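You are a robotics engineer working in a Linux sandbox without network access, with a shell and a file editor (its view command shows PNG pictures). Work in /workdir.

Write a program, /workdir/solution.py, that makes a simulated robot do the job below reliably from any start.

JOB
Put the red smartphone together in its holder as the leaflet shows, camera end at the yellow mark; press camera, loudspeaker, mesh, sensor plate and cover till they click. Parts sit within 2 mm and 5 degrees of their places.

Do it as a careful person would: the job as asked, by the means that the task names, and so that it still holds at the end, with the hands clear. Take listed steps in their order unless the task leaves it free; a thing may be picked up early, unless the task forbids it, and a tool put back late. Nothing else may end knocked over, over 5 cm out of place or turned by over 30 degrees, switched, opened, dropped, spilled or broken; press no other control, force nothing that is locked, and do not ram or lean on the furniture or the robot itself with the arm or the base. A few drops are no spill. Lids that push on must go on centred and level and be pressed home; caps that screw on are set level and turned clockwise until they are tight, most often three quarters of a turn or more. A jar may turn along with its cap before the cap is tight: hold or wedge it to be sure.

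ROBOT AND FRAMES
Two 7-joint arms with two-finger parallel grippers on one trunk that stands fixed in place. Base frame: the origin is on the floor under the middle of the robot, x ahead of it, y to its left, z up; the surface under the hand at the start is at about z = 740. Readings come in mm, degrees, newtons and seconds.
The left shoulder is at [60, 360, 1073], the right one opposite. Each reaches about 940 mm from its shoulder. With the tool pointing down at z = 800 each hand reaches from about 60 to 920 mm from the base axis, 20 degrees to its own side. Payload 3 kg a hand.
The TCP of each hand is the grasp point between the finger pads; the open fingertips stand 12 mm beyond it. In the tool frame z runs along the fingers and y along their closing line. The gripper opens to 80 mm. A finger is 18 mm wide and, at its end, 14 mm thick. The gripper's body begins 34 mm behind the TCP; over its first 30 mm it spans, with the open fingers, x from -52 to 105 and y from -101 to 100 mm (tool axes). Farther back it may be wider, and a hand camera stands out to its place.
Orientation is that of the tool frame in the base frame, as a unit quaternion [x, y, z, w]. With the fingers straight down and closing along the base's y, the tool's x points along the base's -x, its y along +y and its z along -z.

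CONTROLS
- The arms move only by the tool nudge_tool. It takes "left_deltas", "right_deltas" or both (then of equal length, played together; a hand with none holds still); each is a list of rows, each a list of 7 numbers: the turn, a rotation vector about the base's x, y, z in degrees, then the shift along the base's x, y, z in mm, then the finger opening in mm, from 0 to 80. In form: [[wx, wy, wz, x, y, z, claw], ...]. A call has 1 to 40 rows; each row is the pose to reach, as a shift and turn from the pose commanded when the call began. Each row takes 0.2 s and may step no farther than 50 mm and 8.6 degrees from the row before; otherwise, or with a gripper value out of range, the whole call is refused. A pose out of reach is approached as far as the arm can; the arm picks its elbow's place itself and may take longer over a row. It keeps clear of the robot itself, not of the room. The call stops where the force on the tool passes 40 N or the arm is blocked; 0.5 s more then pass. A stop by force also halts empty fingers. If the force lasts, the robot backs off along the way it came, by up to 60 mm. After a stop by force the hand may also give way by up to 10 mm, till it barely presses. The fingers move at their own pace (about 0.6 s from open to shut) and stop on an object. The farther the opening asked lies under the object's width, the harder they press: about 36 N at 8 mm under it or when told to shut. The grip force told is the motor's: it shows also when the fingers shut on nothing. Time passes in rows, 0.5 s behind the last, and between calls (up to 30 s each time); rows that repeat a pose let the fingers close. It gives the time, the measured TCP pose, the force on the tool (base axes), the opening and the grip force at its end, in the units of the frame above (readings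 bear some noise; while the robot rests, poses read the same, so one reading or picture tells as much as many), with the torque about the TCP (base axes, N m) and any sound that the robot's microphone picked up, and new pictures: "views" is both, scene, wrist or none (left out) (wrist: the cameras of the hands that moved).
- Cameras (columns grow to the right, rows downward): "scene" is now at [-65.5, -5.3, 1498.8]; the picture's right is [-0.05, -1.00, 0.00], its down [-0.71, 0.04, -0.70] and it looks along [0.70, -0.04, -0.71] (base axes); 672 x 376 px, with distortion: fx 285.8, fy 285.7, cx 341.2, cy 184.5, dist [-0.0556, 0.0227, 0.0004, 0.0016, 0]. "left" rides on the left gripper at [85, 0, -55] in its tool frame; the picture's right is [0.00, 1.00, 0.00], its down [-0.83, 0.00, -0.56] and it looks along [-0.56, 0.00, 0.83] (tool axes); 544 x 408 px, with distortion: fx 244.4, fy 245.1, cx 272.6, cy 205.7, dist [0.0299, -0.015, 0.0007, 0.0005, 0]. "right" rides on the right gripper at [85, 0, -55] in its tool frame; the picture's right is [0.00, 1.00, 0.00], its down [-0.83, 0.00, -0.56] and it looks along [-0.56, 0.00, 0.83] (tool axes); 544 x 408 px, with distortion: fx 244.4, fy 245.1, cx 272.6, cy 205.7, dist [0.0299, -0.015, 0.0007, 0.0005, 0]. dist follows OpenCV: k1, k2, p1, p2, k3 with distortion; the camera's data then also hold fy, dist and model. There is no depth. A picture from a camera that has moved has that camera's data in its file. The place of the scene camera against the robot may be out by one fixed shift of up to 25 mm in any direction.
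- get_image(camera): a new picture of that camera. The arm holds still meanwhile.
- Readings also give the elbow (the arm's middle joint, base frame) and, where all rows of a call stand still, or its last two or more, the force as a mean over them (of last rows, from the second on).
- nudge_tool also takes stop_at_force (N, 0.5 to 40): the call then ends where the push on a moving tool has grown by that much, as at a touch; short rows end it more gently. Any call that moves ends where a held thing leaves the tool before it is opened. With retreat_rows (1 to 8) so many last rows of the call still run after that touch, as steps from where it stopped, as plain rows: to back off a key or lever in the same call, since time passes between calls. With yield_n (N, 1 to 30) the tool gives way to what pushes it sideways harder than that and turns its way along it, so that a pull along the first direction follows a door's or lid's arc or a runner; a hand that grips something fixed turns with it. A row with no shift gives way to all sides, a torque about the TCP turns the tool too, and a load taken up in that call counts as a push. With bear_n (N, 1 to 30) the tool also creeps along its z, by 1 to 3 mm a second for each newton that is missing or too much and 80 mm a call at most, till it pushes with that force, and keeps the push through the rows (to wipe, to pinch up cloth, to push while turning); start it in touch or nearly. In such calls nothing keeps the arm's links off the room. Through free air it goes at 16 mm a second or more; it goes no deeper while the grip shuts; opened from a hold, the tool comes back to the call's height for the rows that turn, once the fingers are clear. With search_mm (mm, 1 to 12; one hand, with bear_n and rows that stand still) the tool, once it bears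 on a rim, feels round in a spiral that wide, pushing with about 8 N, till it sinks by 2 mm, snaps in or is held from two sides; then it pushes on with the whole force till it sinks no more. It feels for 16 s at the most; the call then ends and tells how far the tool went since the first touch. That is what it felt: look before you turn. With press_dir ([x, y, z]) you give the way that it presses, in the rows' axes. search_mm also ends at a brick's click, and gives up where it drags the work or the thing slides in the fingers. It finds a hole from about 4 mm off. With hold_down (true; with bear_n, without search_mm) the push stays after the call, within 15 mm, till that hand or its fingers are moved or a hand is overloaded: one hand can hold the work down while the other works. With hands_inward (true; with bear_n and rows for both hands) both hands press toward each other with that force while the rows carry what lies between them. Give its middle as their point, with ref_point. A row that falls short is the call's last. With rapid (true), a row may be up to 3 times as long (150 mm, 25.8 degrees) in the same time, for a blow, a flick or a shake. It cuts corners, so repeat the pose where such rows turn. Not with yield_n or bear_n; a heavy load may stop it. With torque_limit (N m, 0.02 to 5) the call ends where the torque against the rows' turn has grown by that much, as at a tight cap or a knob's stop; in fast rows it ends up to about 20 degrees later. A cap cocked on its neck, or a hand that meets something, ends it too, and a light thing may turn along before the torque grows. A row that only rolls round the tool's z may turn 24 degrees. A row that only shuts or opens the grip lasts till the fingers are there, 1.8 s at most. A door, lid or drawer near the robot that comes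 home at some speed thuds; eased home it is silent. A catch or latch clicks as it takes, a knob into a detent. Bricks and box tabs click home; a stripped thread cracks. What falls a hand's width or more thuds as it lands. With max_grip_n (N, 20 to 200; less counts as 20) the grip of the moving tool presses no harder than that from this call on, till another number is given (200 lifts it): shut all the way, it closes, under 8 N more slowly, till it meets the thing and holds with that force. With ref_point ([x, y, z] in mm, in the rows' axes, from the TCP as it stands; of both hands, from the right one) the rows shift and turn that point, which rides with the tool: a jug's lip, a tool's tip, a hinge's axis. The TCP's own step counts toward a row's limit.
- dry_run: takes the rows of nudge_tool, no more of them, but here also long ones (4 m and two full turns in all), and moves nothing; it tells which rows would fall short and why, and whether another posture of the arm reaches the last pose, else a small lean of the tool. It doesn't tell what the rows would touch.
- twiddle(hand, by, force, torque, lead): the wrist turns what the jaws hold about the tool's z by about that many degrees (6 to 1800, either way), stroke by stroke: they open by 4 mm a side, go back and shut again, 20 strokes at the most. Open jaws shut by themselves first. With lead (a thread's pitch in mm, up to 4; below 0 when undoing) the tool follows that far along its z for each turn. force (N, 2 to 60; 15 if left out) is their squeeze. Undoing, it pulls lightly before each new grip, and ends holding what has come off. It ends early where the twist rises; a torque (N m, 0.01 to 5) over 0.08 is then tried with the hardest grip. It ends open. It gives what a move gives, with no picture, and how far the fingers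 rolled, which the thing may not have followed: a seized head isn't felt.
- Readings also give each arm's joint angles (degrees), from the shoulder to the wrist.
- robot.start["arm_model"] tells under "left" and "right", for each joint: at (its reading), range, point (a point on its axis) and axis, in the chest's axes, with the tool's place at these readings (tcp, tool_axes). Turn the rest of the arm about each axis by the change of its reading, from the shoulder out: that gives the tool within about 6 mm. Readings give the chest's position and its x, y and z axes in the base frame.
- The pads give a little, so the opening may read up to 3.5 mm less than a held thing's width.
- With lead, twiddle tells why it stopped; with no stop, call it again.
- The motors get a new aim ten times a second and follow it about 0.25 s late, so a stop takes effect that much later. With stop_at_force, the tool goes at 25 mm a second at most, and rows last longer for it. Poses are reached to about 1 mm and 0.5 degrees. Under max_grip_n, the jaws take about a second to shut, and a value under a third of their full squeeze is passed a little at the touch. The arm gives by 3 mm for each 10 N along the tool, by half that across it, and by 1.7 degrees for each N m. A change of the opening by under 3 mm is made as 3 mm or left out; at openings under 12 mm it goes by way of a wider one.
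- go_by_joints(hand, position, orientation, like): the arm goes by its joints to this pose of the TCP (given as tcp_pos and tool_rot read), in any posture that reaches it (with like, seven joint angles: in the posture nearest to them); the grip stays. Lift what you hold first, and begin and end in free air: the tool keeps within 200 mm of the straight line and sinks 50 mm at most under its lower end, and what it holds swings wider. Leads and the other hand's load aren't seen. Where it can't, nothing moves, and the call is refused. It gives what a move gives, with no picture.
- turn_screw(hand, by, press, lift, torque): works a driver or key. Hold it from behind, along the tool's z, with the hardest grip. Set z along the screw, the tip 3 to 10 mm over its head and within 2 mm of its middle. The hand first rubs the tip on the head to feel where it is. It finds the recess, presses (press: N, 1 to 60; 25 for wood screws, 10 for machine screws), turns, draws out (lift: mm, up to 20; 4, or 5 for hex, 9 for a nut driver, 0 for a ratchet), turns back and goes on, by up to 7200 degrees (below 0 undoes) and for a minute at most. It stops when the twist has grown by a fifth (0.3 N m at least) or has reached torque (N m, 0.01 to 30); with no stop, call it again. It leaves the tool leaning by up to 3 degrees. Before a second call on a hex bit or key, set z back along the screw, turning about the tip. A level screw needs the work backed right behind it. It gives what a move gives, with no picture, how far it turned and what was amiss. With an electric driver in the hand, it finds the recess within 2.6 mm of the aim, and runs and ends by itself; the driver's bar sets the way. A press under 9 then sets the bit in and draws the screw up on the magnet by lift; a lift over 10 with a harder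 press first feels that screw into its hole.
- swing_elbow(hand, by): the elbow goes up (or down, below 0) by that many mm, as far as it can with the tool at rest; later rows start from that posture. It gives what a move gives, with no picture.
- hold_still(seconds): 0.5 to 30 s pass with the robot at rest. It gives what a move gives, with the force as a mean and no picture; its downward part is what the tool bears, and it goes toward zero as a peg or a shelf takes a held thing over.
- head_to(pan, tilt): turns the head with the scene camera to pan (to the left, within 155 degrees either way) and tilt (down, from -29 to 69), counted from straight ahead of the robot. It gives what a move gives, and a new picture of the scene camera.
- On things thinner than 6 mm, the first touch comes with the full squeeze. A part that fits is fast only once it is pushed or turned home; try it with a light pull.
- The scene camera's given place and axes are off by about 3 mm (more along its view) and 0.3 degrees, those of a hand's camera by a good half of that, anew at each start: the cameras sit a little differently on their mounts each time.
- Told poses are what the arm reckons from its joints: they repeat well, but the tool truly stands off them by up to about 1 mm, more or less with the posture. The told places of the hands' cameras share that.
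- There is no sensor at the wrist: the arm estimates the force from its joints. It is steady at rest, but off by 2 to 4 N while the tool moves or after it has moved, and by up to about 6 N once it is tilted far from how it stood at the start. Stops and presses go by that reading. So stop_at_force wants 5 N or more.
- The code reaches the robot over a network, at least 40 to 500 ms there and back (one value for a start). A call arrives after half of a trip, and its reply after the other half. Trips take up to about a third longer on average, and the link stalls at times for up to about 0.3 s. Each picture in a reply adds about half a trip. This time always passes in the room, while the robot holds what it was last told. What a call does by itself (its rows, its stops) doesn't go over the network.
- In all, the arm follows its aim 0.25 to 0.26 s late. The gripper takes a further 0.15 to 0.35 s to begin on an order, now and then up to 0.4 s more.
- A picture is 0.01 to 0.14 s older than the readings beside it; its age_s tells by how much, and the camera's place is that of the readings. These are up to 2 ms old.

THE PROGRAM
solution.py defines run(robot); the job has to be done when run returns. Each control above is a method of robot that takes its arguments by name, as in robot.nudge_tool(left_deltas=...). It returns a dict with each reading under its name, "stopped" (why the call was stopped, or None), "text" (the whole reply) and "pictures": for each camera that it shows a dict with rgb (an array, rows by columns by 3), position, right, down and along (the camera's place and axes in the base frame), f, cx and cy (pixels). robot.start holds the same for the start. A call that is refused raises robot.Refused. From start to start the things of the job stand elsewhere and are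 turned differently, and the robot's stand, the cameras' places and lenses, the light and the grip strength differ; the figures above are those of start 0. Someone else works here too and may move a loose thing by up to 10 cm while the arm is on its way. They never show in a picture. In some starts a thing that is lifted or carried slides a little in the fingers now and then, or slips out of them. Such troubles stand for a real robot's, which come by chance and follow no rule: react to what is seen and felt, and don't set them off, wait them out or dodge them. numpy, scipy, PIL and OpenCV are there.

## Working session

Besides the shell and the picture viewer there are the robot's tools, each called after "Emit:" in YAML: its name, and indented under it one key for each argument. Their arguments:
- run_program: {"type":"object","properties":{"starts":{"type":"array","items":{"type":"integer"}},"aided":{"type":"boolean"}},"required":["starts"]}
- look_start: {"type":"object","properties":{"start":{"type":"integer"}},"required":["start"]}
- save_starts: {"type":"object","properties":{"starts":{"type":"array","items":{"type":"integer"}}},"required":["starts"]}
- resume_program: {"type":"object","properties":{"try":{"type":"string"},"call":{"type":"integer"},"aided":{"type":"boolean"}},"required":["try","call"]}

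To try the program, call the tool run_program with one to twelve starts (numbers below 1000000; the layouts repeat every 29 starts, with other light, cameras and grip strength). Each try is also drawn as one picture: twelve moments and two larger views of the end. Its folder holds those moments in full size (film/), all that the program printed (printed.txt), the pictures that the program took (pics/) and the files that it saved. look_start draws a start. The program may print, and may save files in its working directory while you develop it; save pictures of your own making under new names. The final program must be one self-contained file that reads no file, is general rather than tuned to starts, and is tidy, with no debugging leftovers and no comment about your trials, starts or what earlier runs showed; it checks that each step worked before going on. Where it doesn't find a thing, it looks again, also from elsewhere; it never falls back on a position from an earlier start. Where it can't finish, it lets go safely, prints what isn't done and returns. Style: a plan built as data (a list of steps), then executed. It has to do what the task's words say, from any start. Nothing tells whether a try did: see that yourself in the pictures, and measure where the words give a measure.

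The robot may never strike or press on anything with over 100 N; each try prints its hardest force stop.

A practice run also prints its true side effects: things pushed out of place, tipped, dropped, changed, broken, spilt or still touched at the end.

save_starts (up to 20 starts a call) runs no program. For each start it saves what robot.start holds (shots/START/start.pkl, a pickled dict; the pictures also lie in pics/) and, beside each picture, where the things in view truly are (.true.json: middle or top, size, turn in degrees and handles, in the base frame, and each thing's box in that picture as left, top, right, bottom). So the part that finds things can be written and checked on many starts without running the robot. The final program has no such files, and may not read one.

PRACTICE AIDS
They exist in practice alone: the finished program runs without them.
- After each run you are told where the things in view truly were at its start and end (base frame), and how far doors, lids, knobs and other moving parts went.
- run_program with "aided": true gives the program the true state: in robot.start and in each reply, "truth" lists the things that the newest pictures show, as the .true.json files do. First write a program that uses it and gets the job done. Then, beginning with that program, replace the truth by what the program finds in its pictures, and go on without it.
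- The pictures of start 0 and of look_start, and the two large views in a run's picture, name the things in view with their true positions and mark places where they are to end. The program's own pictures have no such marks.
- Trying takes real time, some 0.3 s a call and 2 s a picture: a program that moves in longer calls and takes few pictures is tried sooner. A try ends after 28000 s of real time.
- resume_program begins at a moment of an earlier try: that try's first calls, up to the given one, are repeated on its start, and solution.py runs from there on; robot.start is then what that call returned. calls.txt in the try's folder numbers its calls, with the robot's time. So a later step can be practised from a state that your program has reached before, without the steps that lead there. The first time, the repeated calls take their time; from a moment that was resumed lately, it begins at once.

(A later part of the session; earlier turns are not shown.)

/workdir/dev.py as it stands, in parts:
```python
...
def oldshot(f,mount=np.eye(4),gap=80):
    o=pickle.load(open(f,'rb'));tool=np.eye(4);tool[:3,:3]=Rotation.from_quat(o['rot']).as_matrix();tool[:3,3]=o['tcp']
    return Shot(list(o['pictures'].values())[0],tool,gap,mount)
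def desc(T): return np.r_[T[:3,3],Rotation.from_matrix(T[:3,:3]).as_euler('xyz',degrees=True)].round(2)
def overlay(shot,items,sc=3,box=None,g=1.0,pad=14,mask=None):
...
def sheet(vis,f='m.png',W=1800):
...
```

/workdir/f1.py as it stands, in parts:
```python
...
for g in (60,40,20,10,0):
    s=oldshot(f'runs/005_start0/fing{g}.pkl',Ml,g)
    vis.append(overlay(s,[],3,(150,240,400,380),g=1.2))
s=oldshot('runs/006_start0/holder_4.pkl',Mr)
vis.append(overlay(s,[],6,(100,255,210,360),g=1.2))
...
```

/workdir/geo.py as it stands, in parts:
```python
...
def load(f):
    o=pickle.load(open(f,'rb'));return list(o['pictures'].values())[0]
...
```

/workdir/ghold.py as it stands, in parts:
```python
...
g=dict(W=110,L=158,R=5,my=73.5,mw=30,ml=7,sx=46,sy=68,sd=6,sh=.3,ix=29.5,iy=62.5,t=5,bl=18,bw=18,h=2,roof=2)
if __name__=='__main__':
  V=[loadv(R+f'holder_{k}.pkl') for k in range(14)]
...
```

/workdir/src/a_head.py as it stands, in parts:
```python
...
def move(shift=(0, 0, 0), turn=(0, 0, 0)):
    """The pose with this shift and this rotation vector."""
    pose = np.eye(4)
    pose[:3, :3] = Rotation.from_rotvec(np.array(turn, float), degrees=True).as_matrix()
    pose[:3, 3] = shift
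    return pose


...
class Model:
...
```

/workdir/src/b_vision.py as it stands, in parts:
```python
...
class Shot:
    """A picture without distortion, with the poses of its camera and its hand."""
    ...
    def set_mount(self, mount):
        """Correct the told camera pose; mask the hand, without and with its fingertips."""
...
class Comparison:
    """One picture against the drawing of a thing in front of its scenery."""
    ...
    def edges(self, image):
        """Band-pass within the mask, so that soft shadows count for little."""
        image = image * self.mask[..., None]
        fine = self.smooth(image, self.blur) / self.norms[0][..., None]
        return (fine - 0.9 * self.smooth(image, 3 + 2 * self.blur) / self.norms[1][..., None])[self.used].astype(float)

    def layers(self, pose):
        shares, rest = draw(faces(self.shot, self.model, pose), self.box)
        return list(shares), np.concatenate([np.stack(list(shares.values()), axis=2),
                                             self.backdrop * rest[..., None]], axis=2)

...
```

View /workdir/m.png

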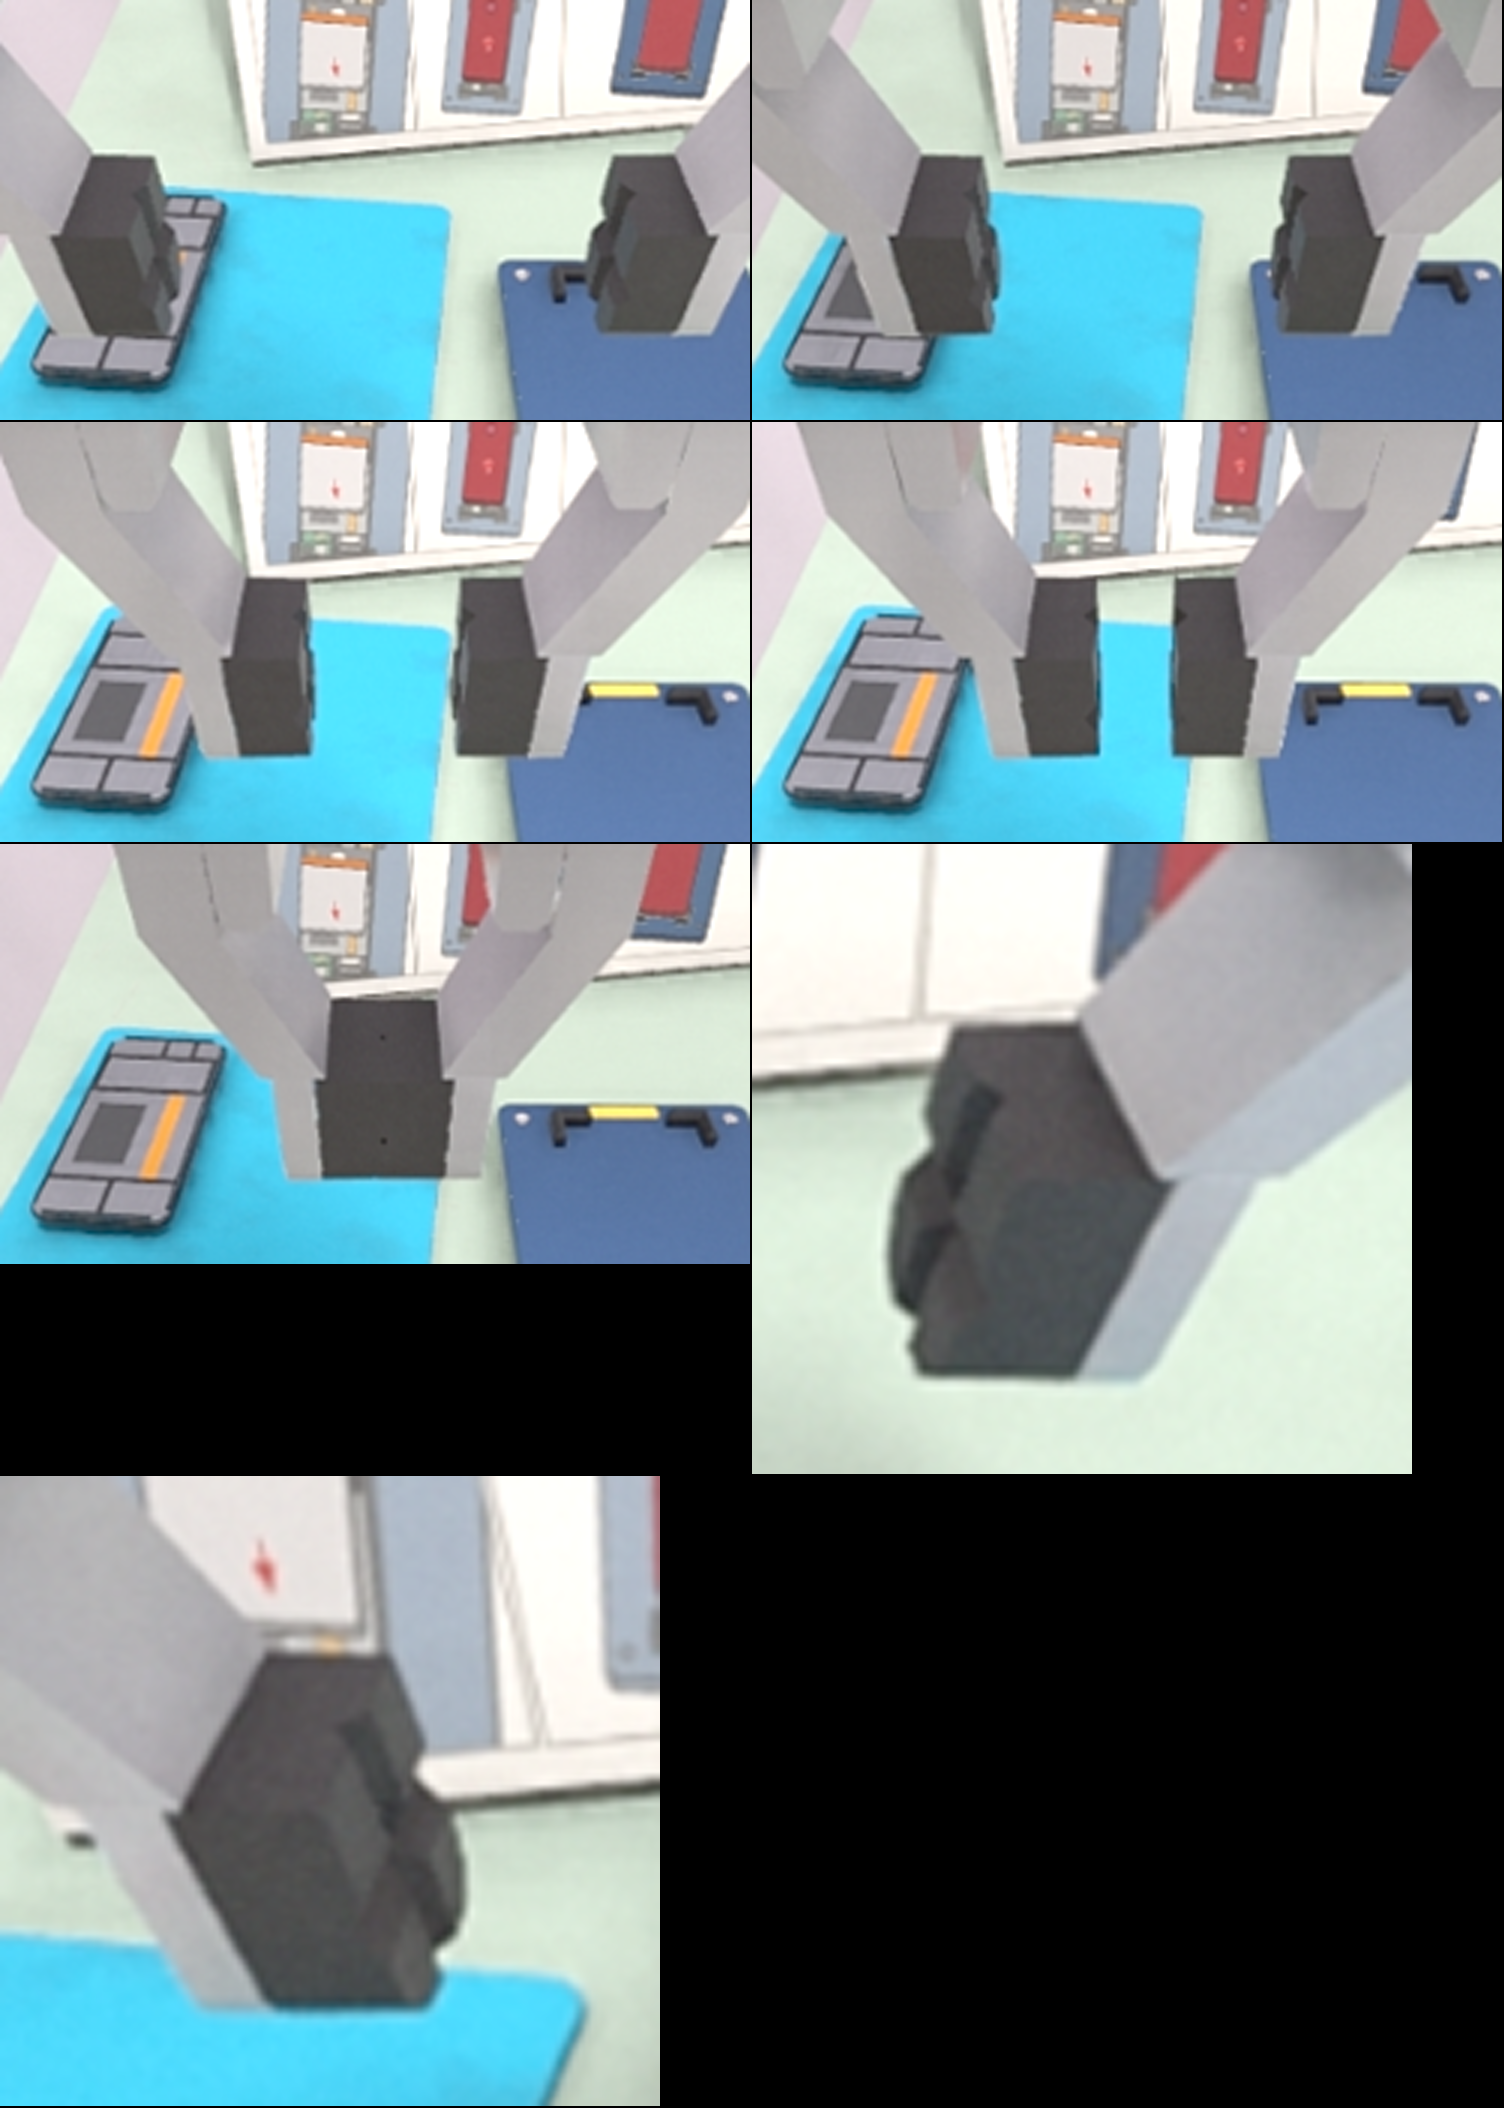

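```bash
cd /workdir && grep -n "^left" runs/005_start0/printed.txt | tail -8 | cut -c1-200; cat geo.py | head -60; cat gfit.py | head -80
```

```text
18:left t 32.5 cmd [630.  78. 900.] at [629.   78.5 899.6] F [1.4, -0.8, -0.9] w 10.0 0.1 None
19:left t 34.3 cmd [630.  78. 900.] at [629.1  78.5 899.6] F [1.5, -0.7, -0.8] w 0.0 27.7 None
20:left t 36.6 cmd [630.  78. 900.] at [629.   78.5 899.6] F [1.6, -0.7, -0.8] w 79.6 0.1 None
21:left t 38.7 cmd [850.  60. 960.] at [849.6  59.9 959.5] F [-0.6, 0.3, 0.3] w 79.6 0.1 None
22:left t 39.9 cmd [915.  60. 960.] at [914.1  59.7 959.6] F [-1.9, -0.8, 0.6] w 79.6 0.0 None
23:left t 41.1 cmd [905.  60. 900.] at [904.7  60.8 899.8] F [-0.7, -2.8, -0.3] w 79.6 0.1 None
24:left t 43.5 cmd [ 700.  250. 1000.] at [ 699.2  250.3 1000.3] F [1.3, -1.8, 0.4] w 79.6 0.0 None
25:left t 44.9 cmd [ 600.  300. 1000.] at [599.1 300.  999.9] F [0.9, -0.6, -0.3] w 79.6 0.0 None
import pickle,cv2,numpy as np
def load(f):
    o=pickle.load(open(f,'rb'));return list(o['pictures'].values())[0]
def K(p): return np.array([[p['f'],0,p['cx']],[0,p['fy'],p['cy']],[0,0,1]])
def ray(p,u,v):
    n=cv2.undistortPoints(np.array([[[u,v]]],float),K(p),np.array(p['dist']))[0,0]
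    return n[0]*p['right']+n[1]*p['down']+p['along']
def hit(p,u,v,z):
    r=ray(p,u,v);return p['position']+r*(z-p['position'][2])/r[2]
def proj(p,X):
    X=np.asarray(X,float)-p['position'];x=X@p['right'];y=X@p['down'];z=X@p['along'];x=x/z;y=y/z
    k1,k2,p1,p2,k3=p['dist'];r2=x*x+y*y;d=1+k1*r2+k2*r2*r2+k3*r2**3
    return np.stack([p['cx']+p['f']*(x*d+2*p1*x*y+p2*(r2+2*x*x)),p['cy']+p['fy']*(y*d+p1*(r2+2*y*y)+2*p2*x*y)],-1)
def tri(obs):
    A=np.zeros((3,3));b=np.zeros(3)
    for p,u,v in obs:
        r=ray(p,u,v);r/=np.linalg.norm(r);M=np.eye(3)-np.outer(r,r);A+=M;b+=M@p['position']
    return np.linalg.solve(A,b)
def ortho(p,c,yaw,z,w,h,s):
    # top view, +x (turned by yaw) is up, +y is left
    a=np.radians(yaw);ex=np.array([np.cos(a),np.sin(a),0]);ey=np.array([-np.sin(a),np.cos(a),0])
    U,V=np.meshgrid((np.arange(int(w*s))+.5)/s-w/2,(np.arange(int(h*s))+.5)/s-h/2)
    X=np.array([c[0],c[1],z])-V[...,None]*ex-U[...,None]*ey
    uv=proj(p,X).astype(np.float32)
    return cv2.remap(p['rgb'],uv[...,0],uv[...,1],cv2.INTER_CUBIC)
import pickle,cv2,numpy as np
from scipy.spatial.transform import Rotation as Rot
def pose(p=(0,0,0),yaw=0):
    T=np.eye(4);T[:3,:3]=Rot.from_euler('z',yaw,degrees=True).as_matrix();T[:3,3]=p;return T
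def nudge(v):
    T=np.eye(4);T[:3,:3]=Rot.from_rotvec(v[3:6],degrees=True).as_matrix();T[:3,3]=v[:3];return T
class View:
    def __init__(s,p):
        K=np.array([[p['f'],0,p['cx']],[0,p['fy'],p['cy']],[0,0,1]]);s.K=K
        h,w=p['rgb'].shape[:2]
        mx,my=cv2.initUndistortRectifyMap(K,np.array(p['dist']),None,K,(w,h),cv2.CV_32FC1)
        s.rgb=cv2.remap(p['rgb'].astype(np.float32),mx,my,cv2.INTER_CUBIC,borderMode=cv2.BORDER_REPLICATE)
        s.T=np.eye(4);s.T[:3,:3]=Rot.from_matrix(np.stack([p['right'],p['down'],p['along']],1)).as_matrix();s.T[:3,3]=p['position']
def loadv(f):
    o=pickle.load(open(f,'rb'));v=View(list(o['pictures'].values())[0]);v.tcp=o['tcp'];v.rot=o['rot'];return v
def rbox(x,y,w,l,r=0):
    r=min(r,w/2-1e-3,l/2-1e-3)
    ang=np.radians([45]) if r<=0 else np.radians([0,22.5,45,67.5,90]);r=max(r,0)
    return np.array([[x+sx*(w/2-r)+r*np.cos(a+k*np.pi/2),y+sy*(l/2-r)+r*np.sin(a+k*np.pi/2)] for k,(sx,sy) in enumerate([(1,1),(-1,1),(-1,-1),(1,-1)]) for a in ang])
def layers(solids,M):
    # M 3x4 object->pixels
    out=[]
    for s in solids:
        x,y,w,l,r,z0,z1,top=s[:8];side=s[8] if len(s)>8 else None
        P=rbox(x,y,w,l,r);B=P@M[:,:2].T+M[:,3]
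        t=B+z1*M[:,2];t=(t[:,:2]/t[:,2:]).astype(np.float32)
        if len(s)>9:
            ins,dz=s[9];Q=rbox(x,y,max(w-2*ins,.01),max(l-2*ins,.01),r-ins)@M[:,:2].T+M[:,3]+(z1+dz)*M[:,2]
            b=B+z0*M[:,2];q=(Q[:,:2]/Q[:,2:]).astype(np.float32)
            out.append((side,np.vstack([t,(b[:,:2]/b[:,2:]).astype(np.float32),q])))
            if top: out.append((top,q))
            continue
        if side:
            b=B+z0*M[:,2];b=(b[:,:2]/b[:,2:]).astype(np.float32)
            out.append((side,np.vstack([t,b])))
        if top: out.append((top,t))
    return out
def weights(lay,box,labels,sig):
    x0,y0,x1,y1=box;W=np.zeros((len(labels),y1-y0,x1-x0),np.float32);T=np.ones(W.shape[1:],np.float32)
    for lab,P in lay[::-1]:
        a,b=np.maximum(np.floor(P.min(0)).astype(int)-3,[x0,y0]);c,d=np.minimum(np.ceil(P.max(0)).astype(int)+4,[x1,y1])
        if a>=c or b>=d: continue
        H=cv2.convexHull(P)[:,0];E=np.roll(H,-1,0)-H;L=np.hypot(*E.T);k=L>1e-2
        if k.sum()<3: continue
        N=np.stack([-E[k,1],E[k,0]],1)/L[k,None];o=-(N*H[k]).sum(1)
        D=(N[:,0,None,None]*np.arange(a,c,dtype=np.float32)+(N[:,1,None]*np.arange(b,d,dtype=np.float32)+o[:,None])[:,:,None]).min(0)
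        al=.5+.5*np.tanh(D*np.float32(.85/sig));sl=np.s_[b-y0:d-y0,a-x0:c-x0]
        al*=T[sl];W[labels.index(lab)][sl]+=al;T[sl]-=al
    W[0]+=T
    return W
def fingermask(v):
    m=np.ones(v.rgb.shape[:2],np.uint8)
    for poly in ([(0,408),(0,375),(110,262),(186,262),(186,335),(150,335),(120,408)],):
        P=np.array(poly);cv2.fillPoly(m,[P],0);P=P.copy();P[:,0]=544-P[:,0];cv2.fillPoly(m,[P],0)
    m[388:]=0;m[:3]=0;m[:,:3]=0;m[:,-3:]=0
    return m
def bundle(views,build,g0,T0,cal,free=None,iters=10,sig0=.6,fitcal=False,show=None,margin=5,vprior=(.25,.05),gprior=1.,tprior=(5,5,5,.05,.05,5)):
    names=list(g0);free=names if free is None else free
    g=dict(g0);g['sig']=sig0;free=list(free)+['sig']
    n=len(free);nv=len(views);dv=np.zeros((nv,6));dT=np.zeros(6);cal=np.array(cal,float)
    gs={**g}
    for it in range(iters):
        N=n+12+6*nv;A=np.zeros((N,N));b=np.zeros(N);rms=[];vis=[];cols=[]
        sol=build(g);labels=['bg']+sorted({l for s in sol for l in s[7:9] if l})
        for i,v in enumerate(views):
            def MM(dT=dT,cal=cal,d=dv[i]):
                To=T0@nudge(dT);return v.K@(np.linalg.inv(v.T@nudge(cal))@To@nudge(d))[:3]
            lay=layers(sol,MM());P=np.vstack([p for _,p in lay])
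            m=np.zeros(v.rgb.shape[:2],np.uint8);cv2.fillConvexPoly(m,cv2.convexHull(P).astype(np.int32),1)
            m=cv2.dilate(m,np.ones((2*margin+1,)*2))*fingermask(v)
            x,y,w,h=cv2.boundingRect(m);box=(x,y,x+w,y+h)
            if w<5: continue
            m=m[y:y+h,x:x+w].astype(np.float32);I=v.rgb[y:y+h,x:x+w];k=m>0
            den=cv2.GaussianBlur(m,(0,0),3)+1e-6
            def hp(X):
                if X.ndim==2: return (X-.95*cv2.GaussianBlur(X*m,(0,0),3)/den)[k]
                return (X-.95*cv2.GaussianBlur(X*m[...,None],(0,0),3)/den[...,None])[k]
            sg=g['sig']+max(0,1.2-.4*it)
            W=weights(lay,box,labels,sg);Wh=np.stack([hp(x) for x in W],1);Ih=hp(I)
            wt=np.ones(len(Ih))
```

```bash
cd /workdir && grep -n "^left" runs/005_start0/printed.txt | sed -n 13,19p | cut -c1-200; cat > f2.py <<'E'
from dev import *
Mr=np.load('Mr.npy');Ml=np.load('Ml.npy')
def solid(points,colour):
    points=np.array(points,float);return Block(points[:1,:2],points[0,2],points[0,2],None,colour,points)
P0=dict(a=8.75,h=18.,yo0=8.6,yo1=8.8,ym0=14.,ym1=15.,am=8.75,yi=1.2,t=0.,ye=0.6,ai=7.,zi=2.)
def fm(gap,p):
    B=[]
    for s in SIDES:
        g=gap/2
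        B.append(solid([[x*p['am'],s*(g+y),z] for x in SIDES for y,z in((p['yo0']-2,p['t']),(p['ym0'],p['t']),(p['ym1'],p['h']),(p['yo1']-2,p['h']))],'silver'))
    for s in SIDES:
        pts=[[x*p['a'],s*(g+y),z] for x in SIDES for y,z in((p['yi'],p['t']),(p['yo0'],p['t']),(p['yo1'],p['h']),(p['yi'],p['h']))]
        pts+=[[x*p['ai'],s*(g+p['ye']),z] for x in SIDES for z in (p['t']+p['zi'],p['h']-p['zi'])]
        B.append(solid(pts,'black'))
    return Model((1,1,1),B)
def setup(s,p,M):
    s.set_mount(M)
    c=Comparison(s,fm(s.gap,p),s.tool@TIPS,(),(),True,0)
    return c
def res(c,p,M):
    c.shot.camera=c.shot.told@M;c.model=fm(c.shot.gap,p)
    n,l=c.layers(c.shot.tool@TIPS);b=c.edges(l);return (c.seen-b@np.linalg.lstsq(b,c.seen,rcond=None)[0]).ravel()
if __name__=='__main__':
    S=[oldshot(f'runs/005_start0/fing{g}.pkl',Ml,w) for g,w in((60,60),(40,40),(20,20),(10,10),(0,0))]
    C=[setup(s,P0,Ml) for s in S]
    keys=[k for k in P0 if k not in('t','a')]
    def f(x):
        p={**P0,**dict(zip(keys,x[4:]))};M=move(x[:3],[-.15,.05,x[3]])
        return np.concatenate([res(c,p,M) for c in C]+[(x[4:]-[P0[k] for k in keys])*10])
    x0=np.r_[.3,1.7,-2.9,.07,[P0[k] for k in keys]]
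    r=least_squares(lambda d:f(x0+d-10),np.full(len(x0),10.),diff_step=2e-3,loss='soft_l1',f_scale=4,max_nfev=15)
    x=x0+r.x-10;p={**P0,**dict(zip(keys,x[4:].round(2)))};print(x[:4],p,r.fun.std())
    M=move(x[:3],[-.15,.05,x[3]])
    for s in S:s.set_mount(M)
    sheet([overlay(s,[(fm(s.gap,p),s.tool@TIPS)],4,(150,250,400,350),mask=s.open_view) for s in S[::2]],W=1100)
E
time python3 f2.py
```

```text
15:left t 26.6 cmd [630.  78. 900.] at [629.   78.5 899.6] F [1.4, -0.6, -0.8] w 60.0 0.1 None
16:left t 28.6 cmd [630.  78. 900.] at [629.   78.5 899.6] F [1.5, -0.7, -0.7] w 40.0 0.0 None
17:left t 30.4 cmd [630.  78. 900.] at [629.   78.5 899.6] F [1.4, -0.7, -0.7] w 20.0 0.1 None
18:left t 32.5 cmd [630.  78. 900.] at [629.   78.5 899.6] F [1.4, -0.8, -0.9] w 10.0 0.1 None
19:left t 34.3 cmd [630.  78. 900.] at [629.1  78.5 899.6] F [1.5, -0.7, -0.8] w 0.0 27.7 None
20:left t 36.6 cmd [630.  78. 900.] at [629.   78.5 899.6] F [1.6, -0.7, -0.8] w 79.6 0.1 None
21:left t 38.7 cmd [850.  60. 960.] at [849.6  59.9 959.5] F [-0.6, 0.3, 0.3] w 79.6 0.1 None
[-0.17  2.56 -1.78 -0.08] {'a': 8.75, 'h': np.float64(17.48), 'yo0': np.float64(9.6), 'yo1': np.float64(8.11), 'ym0': np.float64(14.87), 'ym1': np.float64(15.07), 'am': np.float64(5.71), 'yi': np.float64(0.0), 't': 0.0, 'ye': np.float64(1.13), 'ai': np.float64(10.75), 'zi': np.float64(0.79)} 17.132662025136977
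real	0m1.429s
user	0m1.338s
sys	0m0.092s
```

View /workdir/m.png

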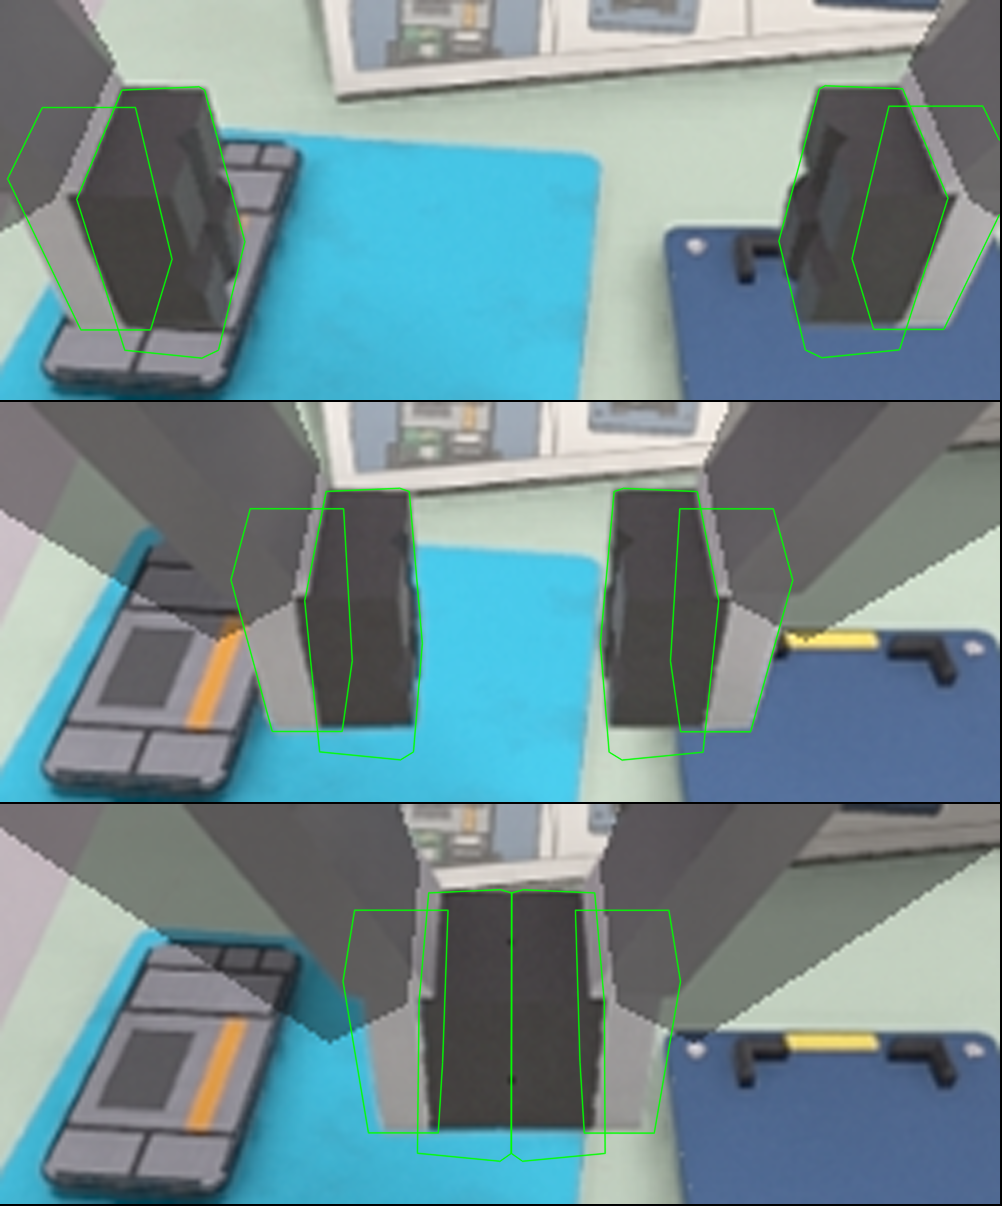

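```bash
cd /workdir && cat > f3.py <<'E'
from f2 import *
def startshot(k,side):
    o=pickle.load(open(f'shots/{k}/start.pkl','rb'));tool=np.eye(4);tool[:3,:3]=Rotation.from_quat(o[side+'_tool_rot']).as_matrix();tool[:3,3]=o[side+'_tcp_pos']
    return Shot(o['pictures'][side],tool,o[side+'_grip_width'])
P1={**P0,'t':3.,'yo0':8.8,'yo1':8.9,'ym0':14.,'ym1':14.7}
if __name__=='__main__':
    S=[oldshot(f'runs/005_start0/fing{g}.pkl',Ml,w) for g,w in((60,60),(40,40),(20,20),(10,10))]+[oldshot('runs/006_start0/cover_0.pkl',Ml,80)]
    M=move([.3,1.7,-2.9],[-.15,.05,.07])
    C=[setup(s,P1,M) for s in S]
    keys=[k for k in P0 if k not in('h','am')]
    def f(x):
        p={**P1,**dict(zip(keys,x[4:]))};p['am']=p['a'];M=move(x[:3],[-.15,.05,x[3]])
        return np.concatenate([res(c,p,M) for c in C]+[(x[4:]-[P1[k] for k in keys])*10])
    x0=np.r_[.3,1.7,-2.9,.07,[P1[k] for k in keys]]
    r=least_squares(lambda d:f(x0+d-10),np.full(len(x0),10.),diff_step=2e-3,loss='soft_l1',f_scale=4,max_nfev=25)
    x=x0+r.x-10;p={**P1,**dict(zip(keys,x[4:].round(2).tolist()))};p['am']=p['a'];print(x[:4],p,r.fun.std())
    M=move(x[:3],[-.15,.05,x[3]])
    for s in S:s.set_mount(M)
    sheet([overlay(s,[(fm(s.gap,p),s.tool@TIPS)],3,(110,250,430,350),mask=s.open_view) for s in S[::2]],W=1100)
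    L=[]
    for k in range(29):
        for side in('left','right'):
            s=startshot(k,side);T=s.tool@TIPS
            F=fit([s],fm(s.gap,p),T,[3,3,3,0,0,0],held=True,blurs=ROUGH)
            M=inv(s.told)@T@inv(F.pose)@s.told
            L.append([*M[:3,3],F.score,s.gap])
    L=np.array(L);print(L[:8]);print(L.mean(0),L.std(0),L.min(0),L.max(0))
E
time python3 f3.py
```

```text
[-0.06  2.22 -4.46  0.01] {'a': 10.0, 'h': 18.0, 'yo0': 9.22, 'yo1': 9.17, 'ym0': 14.12, 'ym1': 14.59, 'am': 10.0, 'yi': 0.68, 't': 4.64, 'ye': 0.02, 'ai': 6.71, 'zi': -1.88} 13.739068022163512
[[ 0.23  0.12 -1.2  -0.05 80.  ]
 [-0.13  0.34 -1.33 -0.07 80.  ]
 [-0.74  0.51 -1.13  0.61 80.1 ]
 [ 1.96  0.26 -0.73  0.42 80.1 ]
 [ 0.02  1.02  1.5   0.52 80.  ]
 [ 1.52  0.55 -1.04  0.34 80.  ]
 [ 0.2   0.18 -1.12 -0.24 80.  ]
 [ 0.51 -0.52 -3.18  0.34 80.  ]]
[ 0.08  0.43 -0.91  0.34 79.99] [0.71 0.85 1.2  0.23 0.09] [-1.6  -1.72 -3.82 -0.24 79.9 ] [ 1.99  1.99  2.77  0.61 80.2 ]
real	0m6.454s
user	0m6.390s
sys	0m0.203s
```

View /workdir/m.png

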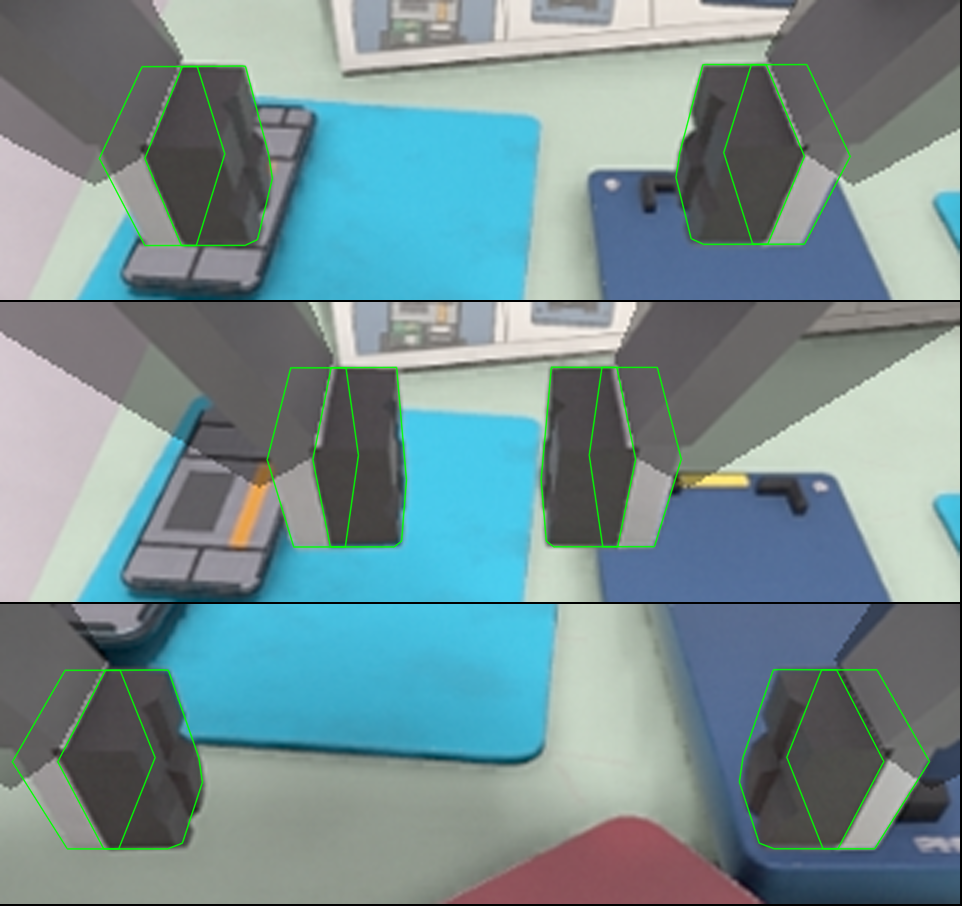

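```bash
cd /workdir && cat > f4.py <<'E'
from f3 import *
from scipy.ndimage import map_coordinates
def edge(prof,x0):
    g=np.abs(np.gradient(prof));i=g.argmax();w=np.maximum(g[max(i-3,0):i+4]-.15*g[i],0);return x0+max(i-3,0)+(w*np.arange(len(w))).sum()/w.sum()
def feats(s):
    G=s.rgb.mean(2);cx=s.lens[0,2];cy=s.lens[1,2];f=s.lens[0,0];fy=s.lens[1,1];out=[]
    for a in SIDES:
        u=int(cx+a*f*112/244.4);v=int(cy+fy*64/245.1)
        out.append((edge(G[v-9:v+9,u-3:u+4].mean(1),v-9)-cy)/fy*245)
    for a in SIDES:
        u=int(cx+a*f*112/244.4);v=int(cy+fy*123/245.1)
        out.append((edge(G[v-9:v+9,u-3:u+4].mean(1),v-9)-cy)/fy*245)
    for a in SIDES:
        v=int(round(cy+fy*80/245.1));u=int(cx+a*f*130/244.4);out.append((edge(G[v,u-7:u+8],u-7)-cx)/f*245)
    return np.array(out)
if __name__=='__main__':
    print(feats(startshot(0,'left')),feats(oldshot('runs/005_start0/cover0.pkl')),feats(oldshot('runs/006_start0/cover_0.pkl')),sep='\n')
    print(feats(startshot(0,'right')),feats(oldshot('runs/005_start0/holder0.pkl')),feats(oldshot('runs/006_start0/holder_4.pkl')),sep='\n')
    for side in('left','right'):
        L=np.array([feats(startshot(k,side)) for k in range(29)]);print(L[:6]);print(side,np.median(L,0),L.std(0))
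    sheet([overlay(startshot(k,sd),[],2,(110,250,430,350)) for k in range(4) for sd in ('left','right')],W=1300)
E
time python3 f4.py
```

```text
[  62.3    62.13  122.21  121.96 -133.37  131.14]
[  63.05   60.14  123.38  121.98 -133.37  131.44]
[  63.07   62.13  122.25  122.41 -133.36  131.16]
[  64.28   64.47  124.21  124.23 -125.5   136.02]
[  64.31   64.54  126.77  125.11 -125.2   135.99]
[  64.31   64.55  124.16  124.38 -125.35  136.01]
[[  62.3    62.13  122.21  121.96 -133.37  131.14]
 [  70.13   70.76  120.51  121.23 -130.22  133.56]
 [  66.63   70.69  124.98  123.96 -137.47  134.72]
 [  63.37   63.13  121.    120.35 -133.47  131.89]
 [  69.11   69.3   130.    129.81 -125.24  132.95]
 [  55.33   58.63  129.27  117.23 -134.37  128.05]]
left [  67.64   69.3   124.98  125.95 -133.91  131.7 ] [4.43 3.03 3.5  4.02 2.93 2.67]
[[  64.28   64.47  124.21  124.23 -125.5   136.02]
 [  69.32   69.87  129.82  129.92 -136.37  130.63]
 [  68.85   68.47  119.3   130.   -133.67  130.46]
 [  67.74   67.78  128.08  128.83 -130.83  130.13]
 [  69.3    68.92  120.39  129.32 -132.08  135.39]
 [  70.67   70.75  129.29  130.03 -126.39  133.62]]
right [  67.02   64.9   127.2   127.52 -132.95  133.06] [3.85 3.41 3.11 2.64 3.78 2.59]
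real	0m1.169s
user	0m1.089s
sys	0m0.262s
```

View /workdir/m.png

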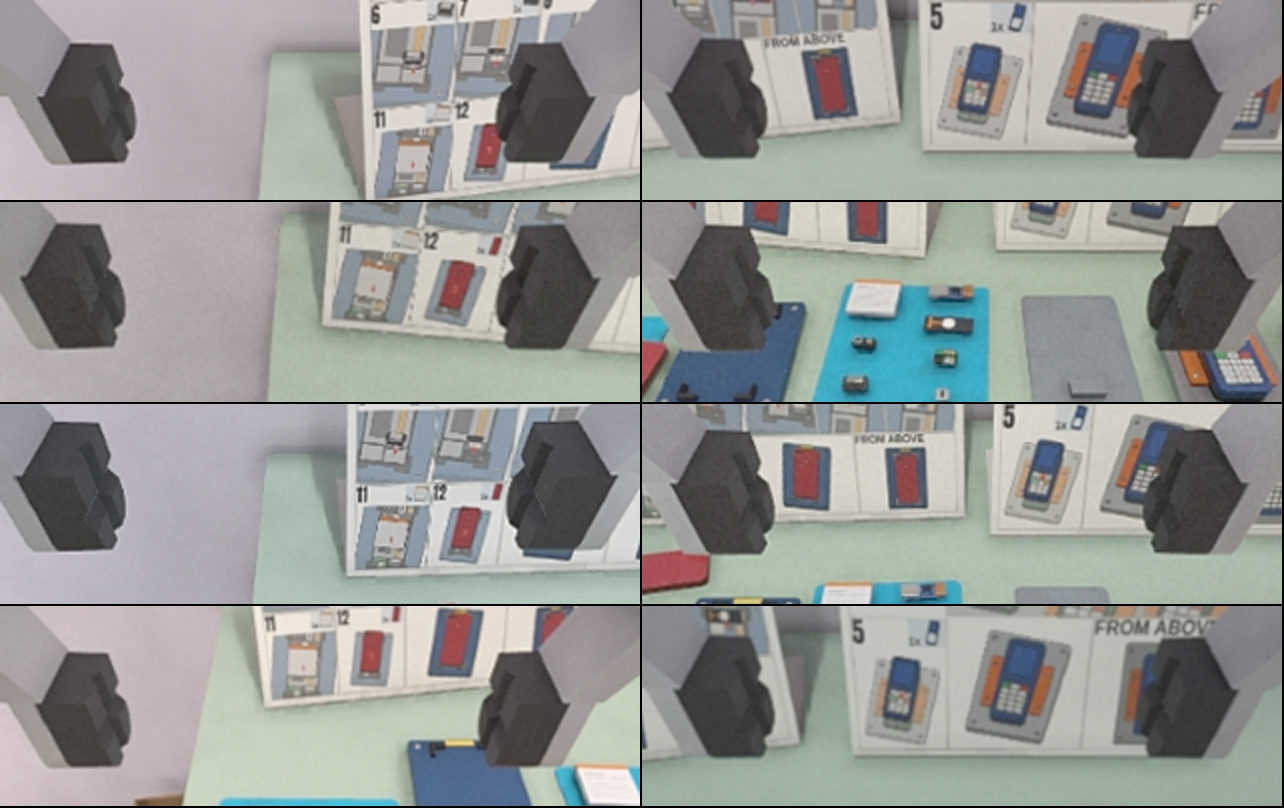

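```bash
cd /workdir && cat > f5.py <<'E'
from f4 import *
P2=dict(a=8.75,h=15.8,yo0=9.2,yo1=9.2,ym0=14.1,ym1=14.6,am=8.75,yi=.7,t=1.2,ye=0.1,ai=7.,zi=1.)
def calib(s,p):
    M=np.eye(4)
    for bl in((4,3,3,2,1.5),(1,.5,0,0)):
        s.set_mount(M);T=s.tool@TIPS
        F=fit([s],fm(s.gap,p),T,[20,20,20,0,0,0],held=True,blurs=bl)
        M=inv(s.told)@T@inv(F.pose)@s.camera
    s.set_mount(M)
    return M,F.score
S=[startshot(k,side) for k in range(29) for side in('left','right')]
L=[]
for s in S:
    M,sc=calib(s,P2);L.append([*M[:3,3],sc,s.gap])
L=np.array(L);print(L[:8]);print(L.mean(0),L.std(0),L.min(0),L.max(0),sep='\n')
print(inv(S[0].tool)@S[0].told, inv(S[3].tool)@S[3].told,sep='\n')
sheet([overlay(s,[(fm(s.gap,P2),s.tool@TIPS)],2,(100,250,440,360)) for s in S[:8]],W=1400)
E
time python3 f5.py
```

```text
[[ 0.26  1.44 -1.96  0.38 80.  ]
 [-1.14 -0.1  -2.07  0.41 80.  ]
 [-0.73 -0.65  1.01  0.42 80.1 ]
 [ 2.08 -0.75  1.58  0.29 80.1 ]
 [ 0.1   0.08  2.74  0.15 80.  ]
 [ 1.71 -0.52  0.88  0.31 80.  ]
 [-0.56  0.59 -2.48 -0.04 80.  ]
 [ 0.96 -1.79 -1.44  0.4  80.  ]]
[ 0.02 -0.38  0.41  0.34 79.99]
[0.92 1.04 1.48 0.11 0.09]
[-2.05 -2.36 -2.48 -0.04 79.9 ]
[ 2.1   1.82  3.29  0.51 80.2 ]
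[[  0.    -0.83  -0.56  85.4 ]
 [  1.    -0.     0.     0.  ]
 [ -0.    -0.56   0.83 -54.5 ]
 [  0.     0.     0.     1.  ]]
[[ -0.    -0.83  -0.56  84.7 ]
 [  1.    -0.    -0.    -1.1 ]
 [  0.    -0.56   0.83 -54.8 ]
 [  0.     0.     0.     1.  ]]
real	0m6.884s
user	0m6.719s
sys	0m0.263s
```

View /workdir/m.png

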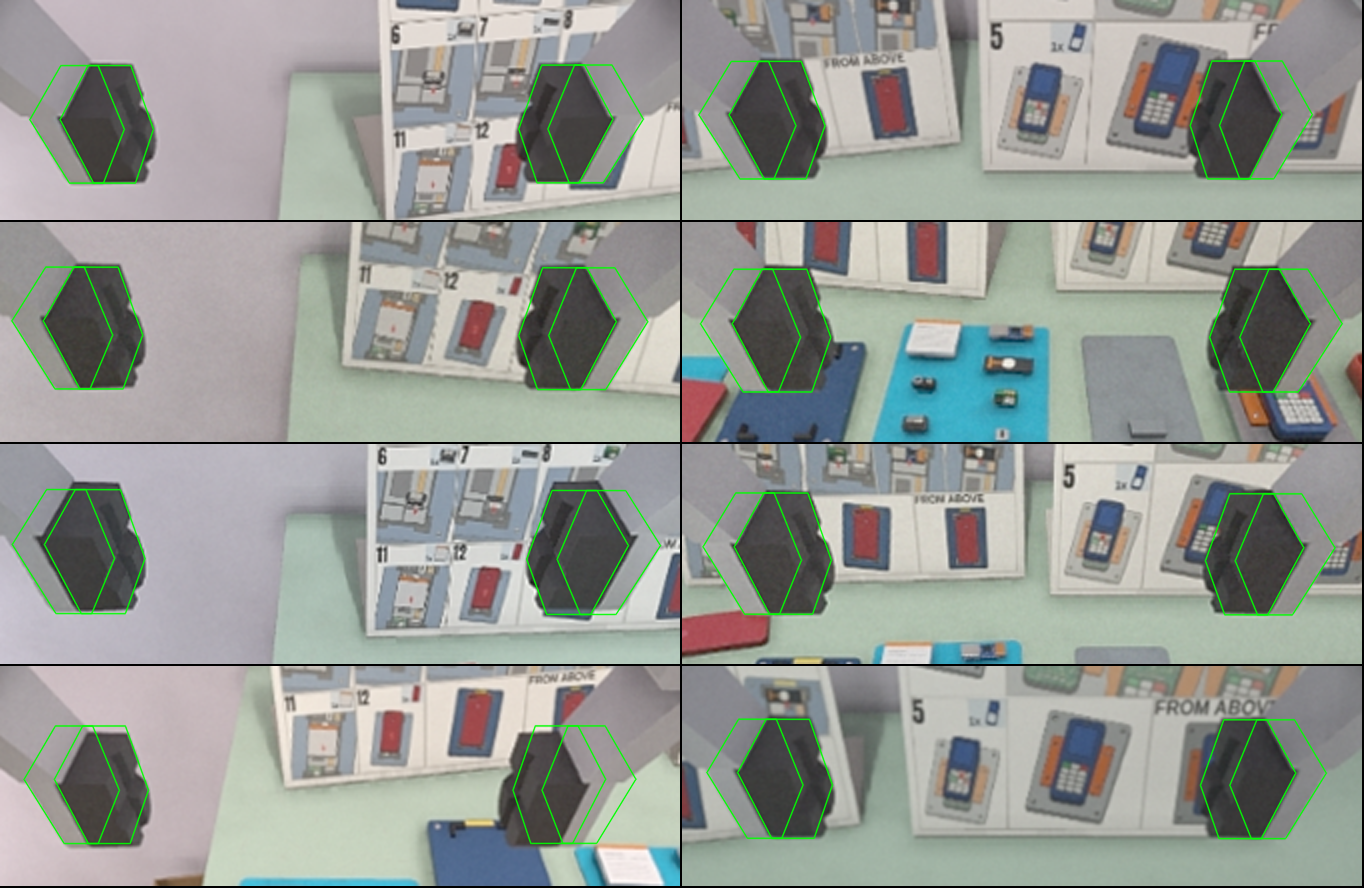

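```bash
cd /workdir && cat > f6.py <<'E'
from f4 import *
for nm in ['holder_%d'%k for k in range(0,14,2)]+['bat_90_0','bat_0_1']+['frame_%d'%k for k in range(0,14,3)]:
    s=oldshot(f'runs/006_start0/{nm}.pkl');print(nm,desc(inv(s.tool)@s.told))
for k in range(6):
    for sd in('left','right'):
        s=startshot(k,sd);print(k,sd,desc(inv(s.tool)@s.told),s.lens[0,0],s.lens[1,1])
E
python3 f6.py
```

```text
holder_0 [ 84.98  -0.66 -54.94 -34.21   0.13  89.94]
holder_2 [ 84.79  -0.45 -54.77 -34.29   0.03  89.93]
holder_4 [ 84.69  -0.63 -54.97 -34.26   0.12  89.97]
holder_6 [ 85.68  -0.26 -55.08 -34.32  -0.12  89.88]
holder_8 [ 86.08  -0.17 -54.98 -34.3   -0.11  89.9 ]
holder_10 [ 85.79   0.28 -54.97 -34.21  -0.12  90.05]
holder_12 [ 84.3   -0.02 -55.1  -34.14   0.09  89.96]
bat_90_0 [ 85.75   0.02 -54.84 -34.23  -0.1   89.91]
bat_0_1 [ 84.91  -0.8  -55.03 -34.28   0.11  89.93]
frame_0 [ 85.7   -0.1  -54.6  -34.28   0.09  89.95]
frame_3 [ 85.79   0.07 -54.88 -34.18   0.07  90.  ]
frame_6 [ 85.16  -0.26 -54.66 -34.15   0.08  89.91]
frame_9 [ 85.35  -0.39 -54.51 -34.12   0.04  90.05]
frame_12 [ 85.15   0.12 -54.54 -34.25  -0.04  89.89]
0 left [ 85.4    0.   -54.5  -34.24   0.1   89.94] 244.4 245.1
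0 right [ 84.81  -1.   -54.73 -34.3    0.1   89.89] 244.4 245.1
1 left [ 85.5    0.04 -54.5  -34.15  -0.05  89.95] 244.4 245.1
1 right [ 84.7   -1.1  -54.8  -34.15  -0.01  90.01] 244.4 245.1
2 left [ 85.3    0.41 -54.7  -34.15  -0.09  89.97] 244.4 245.1
2 right [ 85.4   -1.09 -54.9  -34.19  -0.08  89.97] 244.4 245.1
3 left [ 85.5    0.   -54.1  -34.22  -0.02  90.06] 244.4 245.1
3 right [ 84.09  -0.66 -55.07 -34.19  -0.08  90.03] 244.4 245.1
4 left [ 85.     0.6  -54.7  -34.19  -0.01  90.  ] 244.4 245.1
4 right [ 85.89   0.4  -54.97 -34.16  -0.03  89.97] 244.4 245.1
5 left [ 85.03   0.08 -54.49 -34.31   0.    90.01] 244.4 245.1
5 right [ 84.79   0.77 -55.17 -34.17  -0.01  90.04] 244.4 245.1
```

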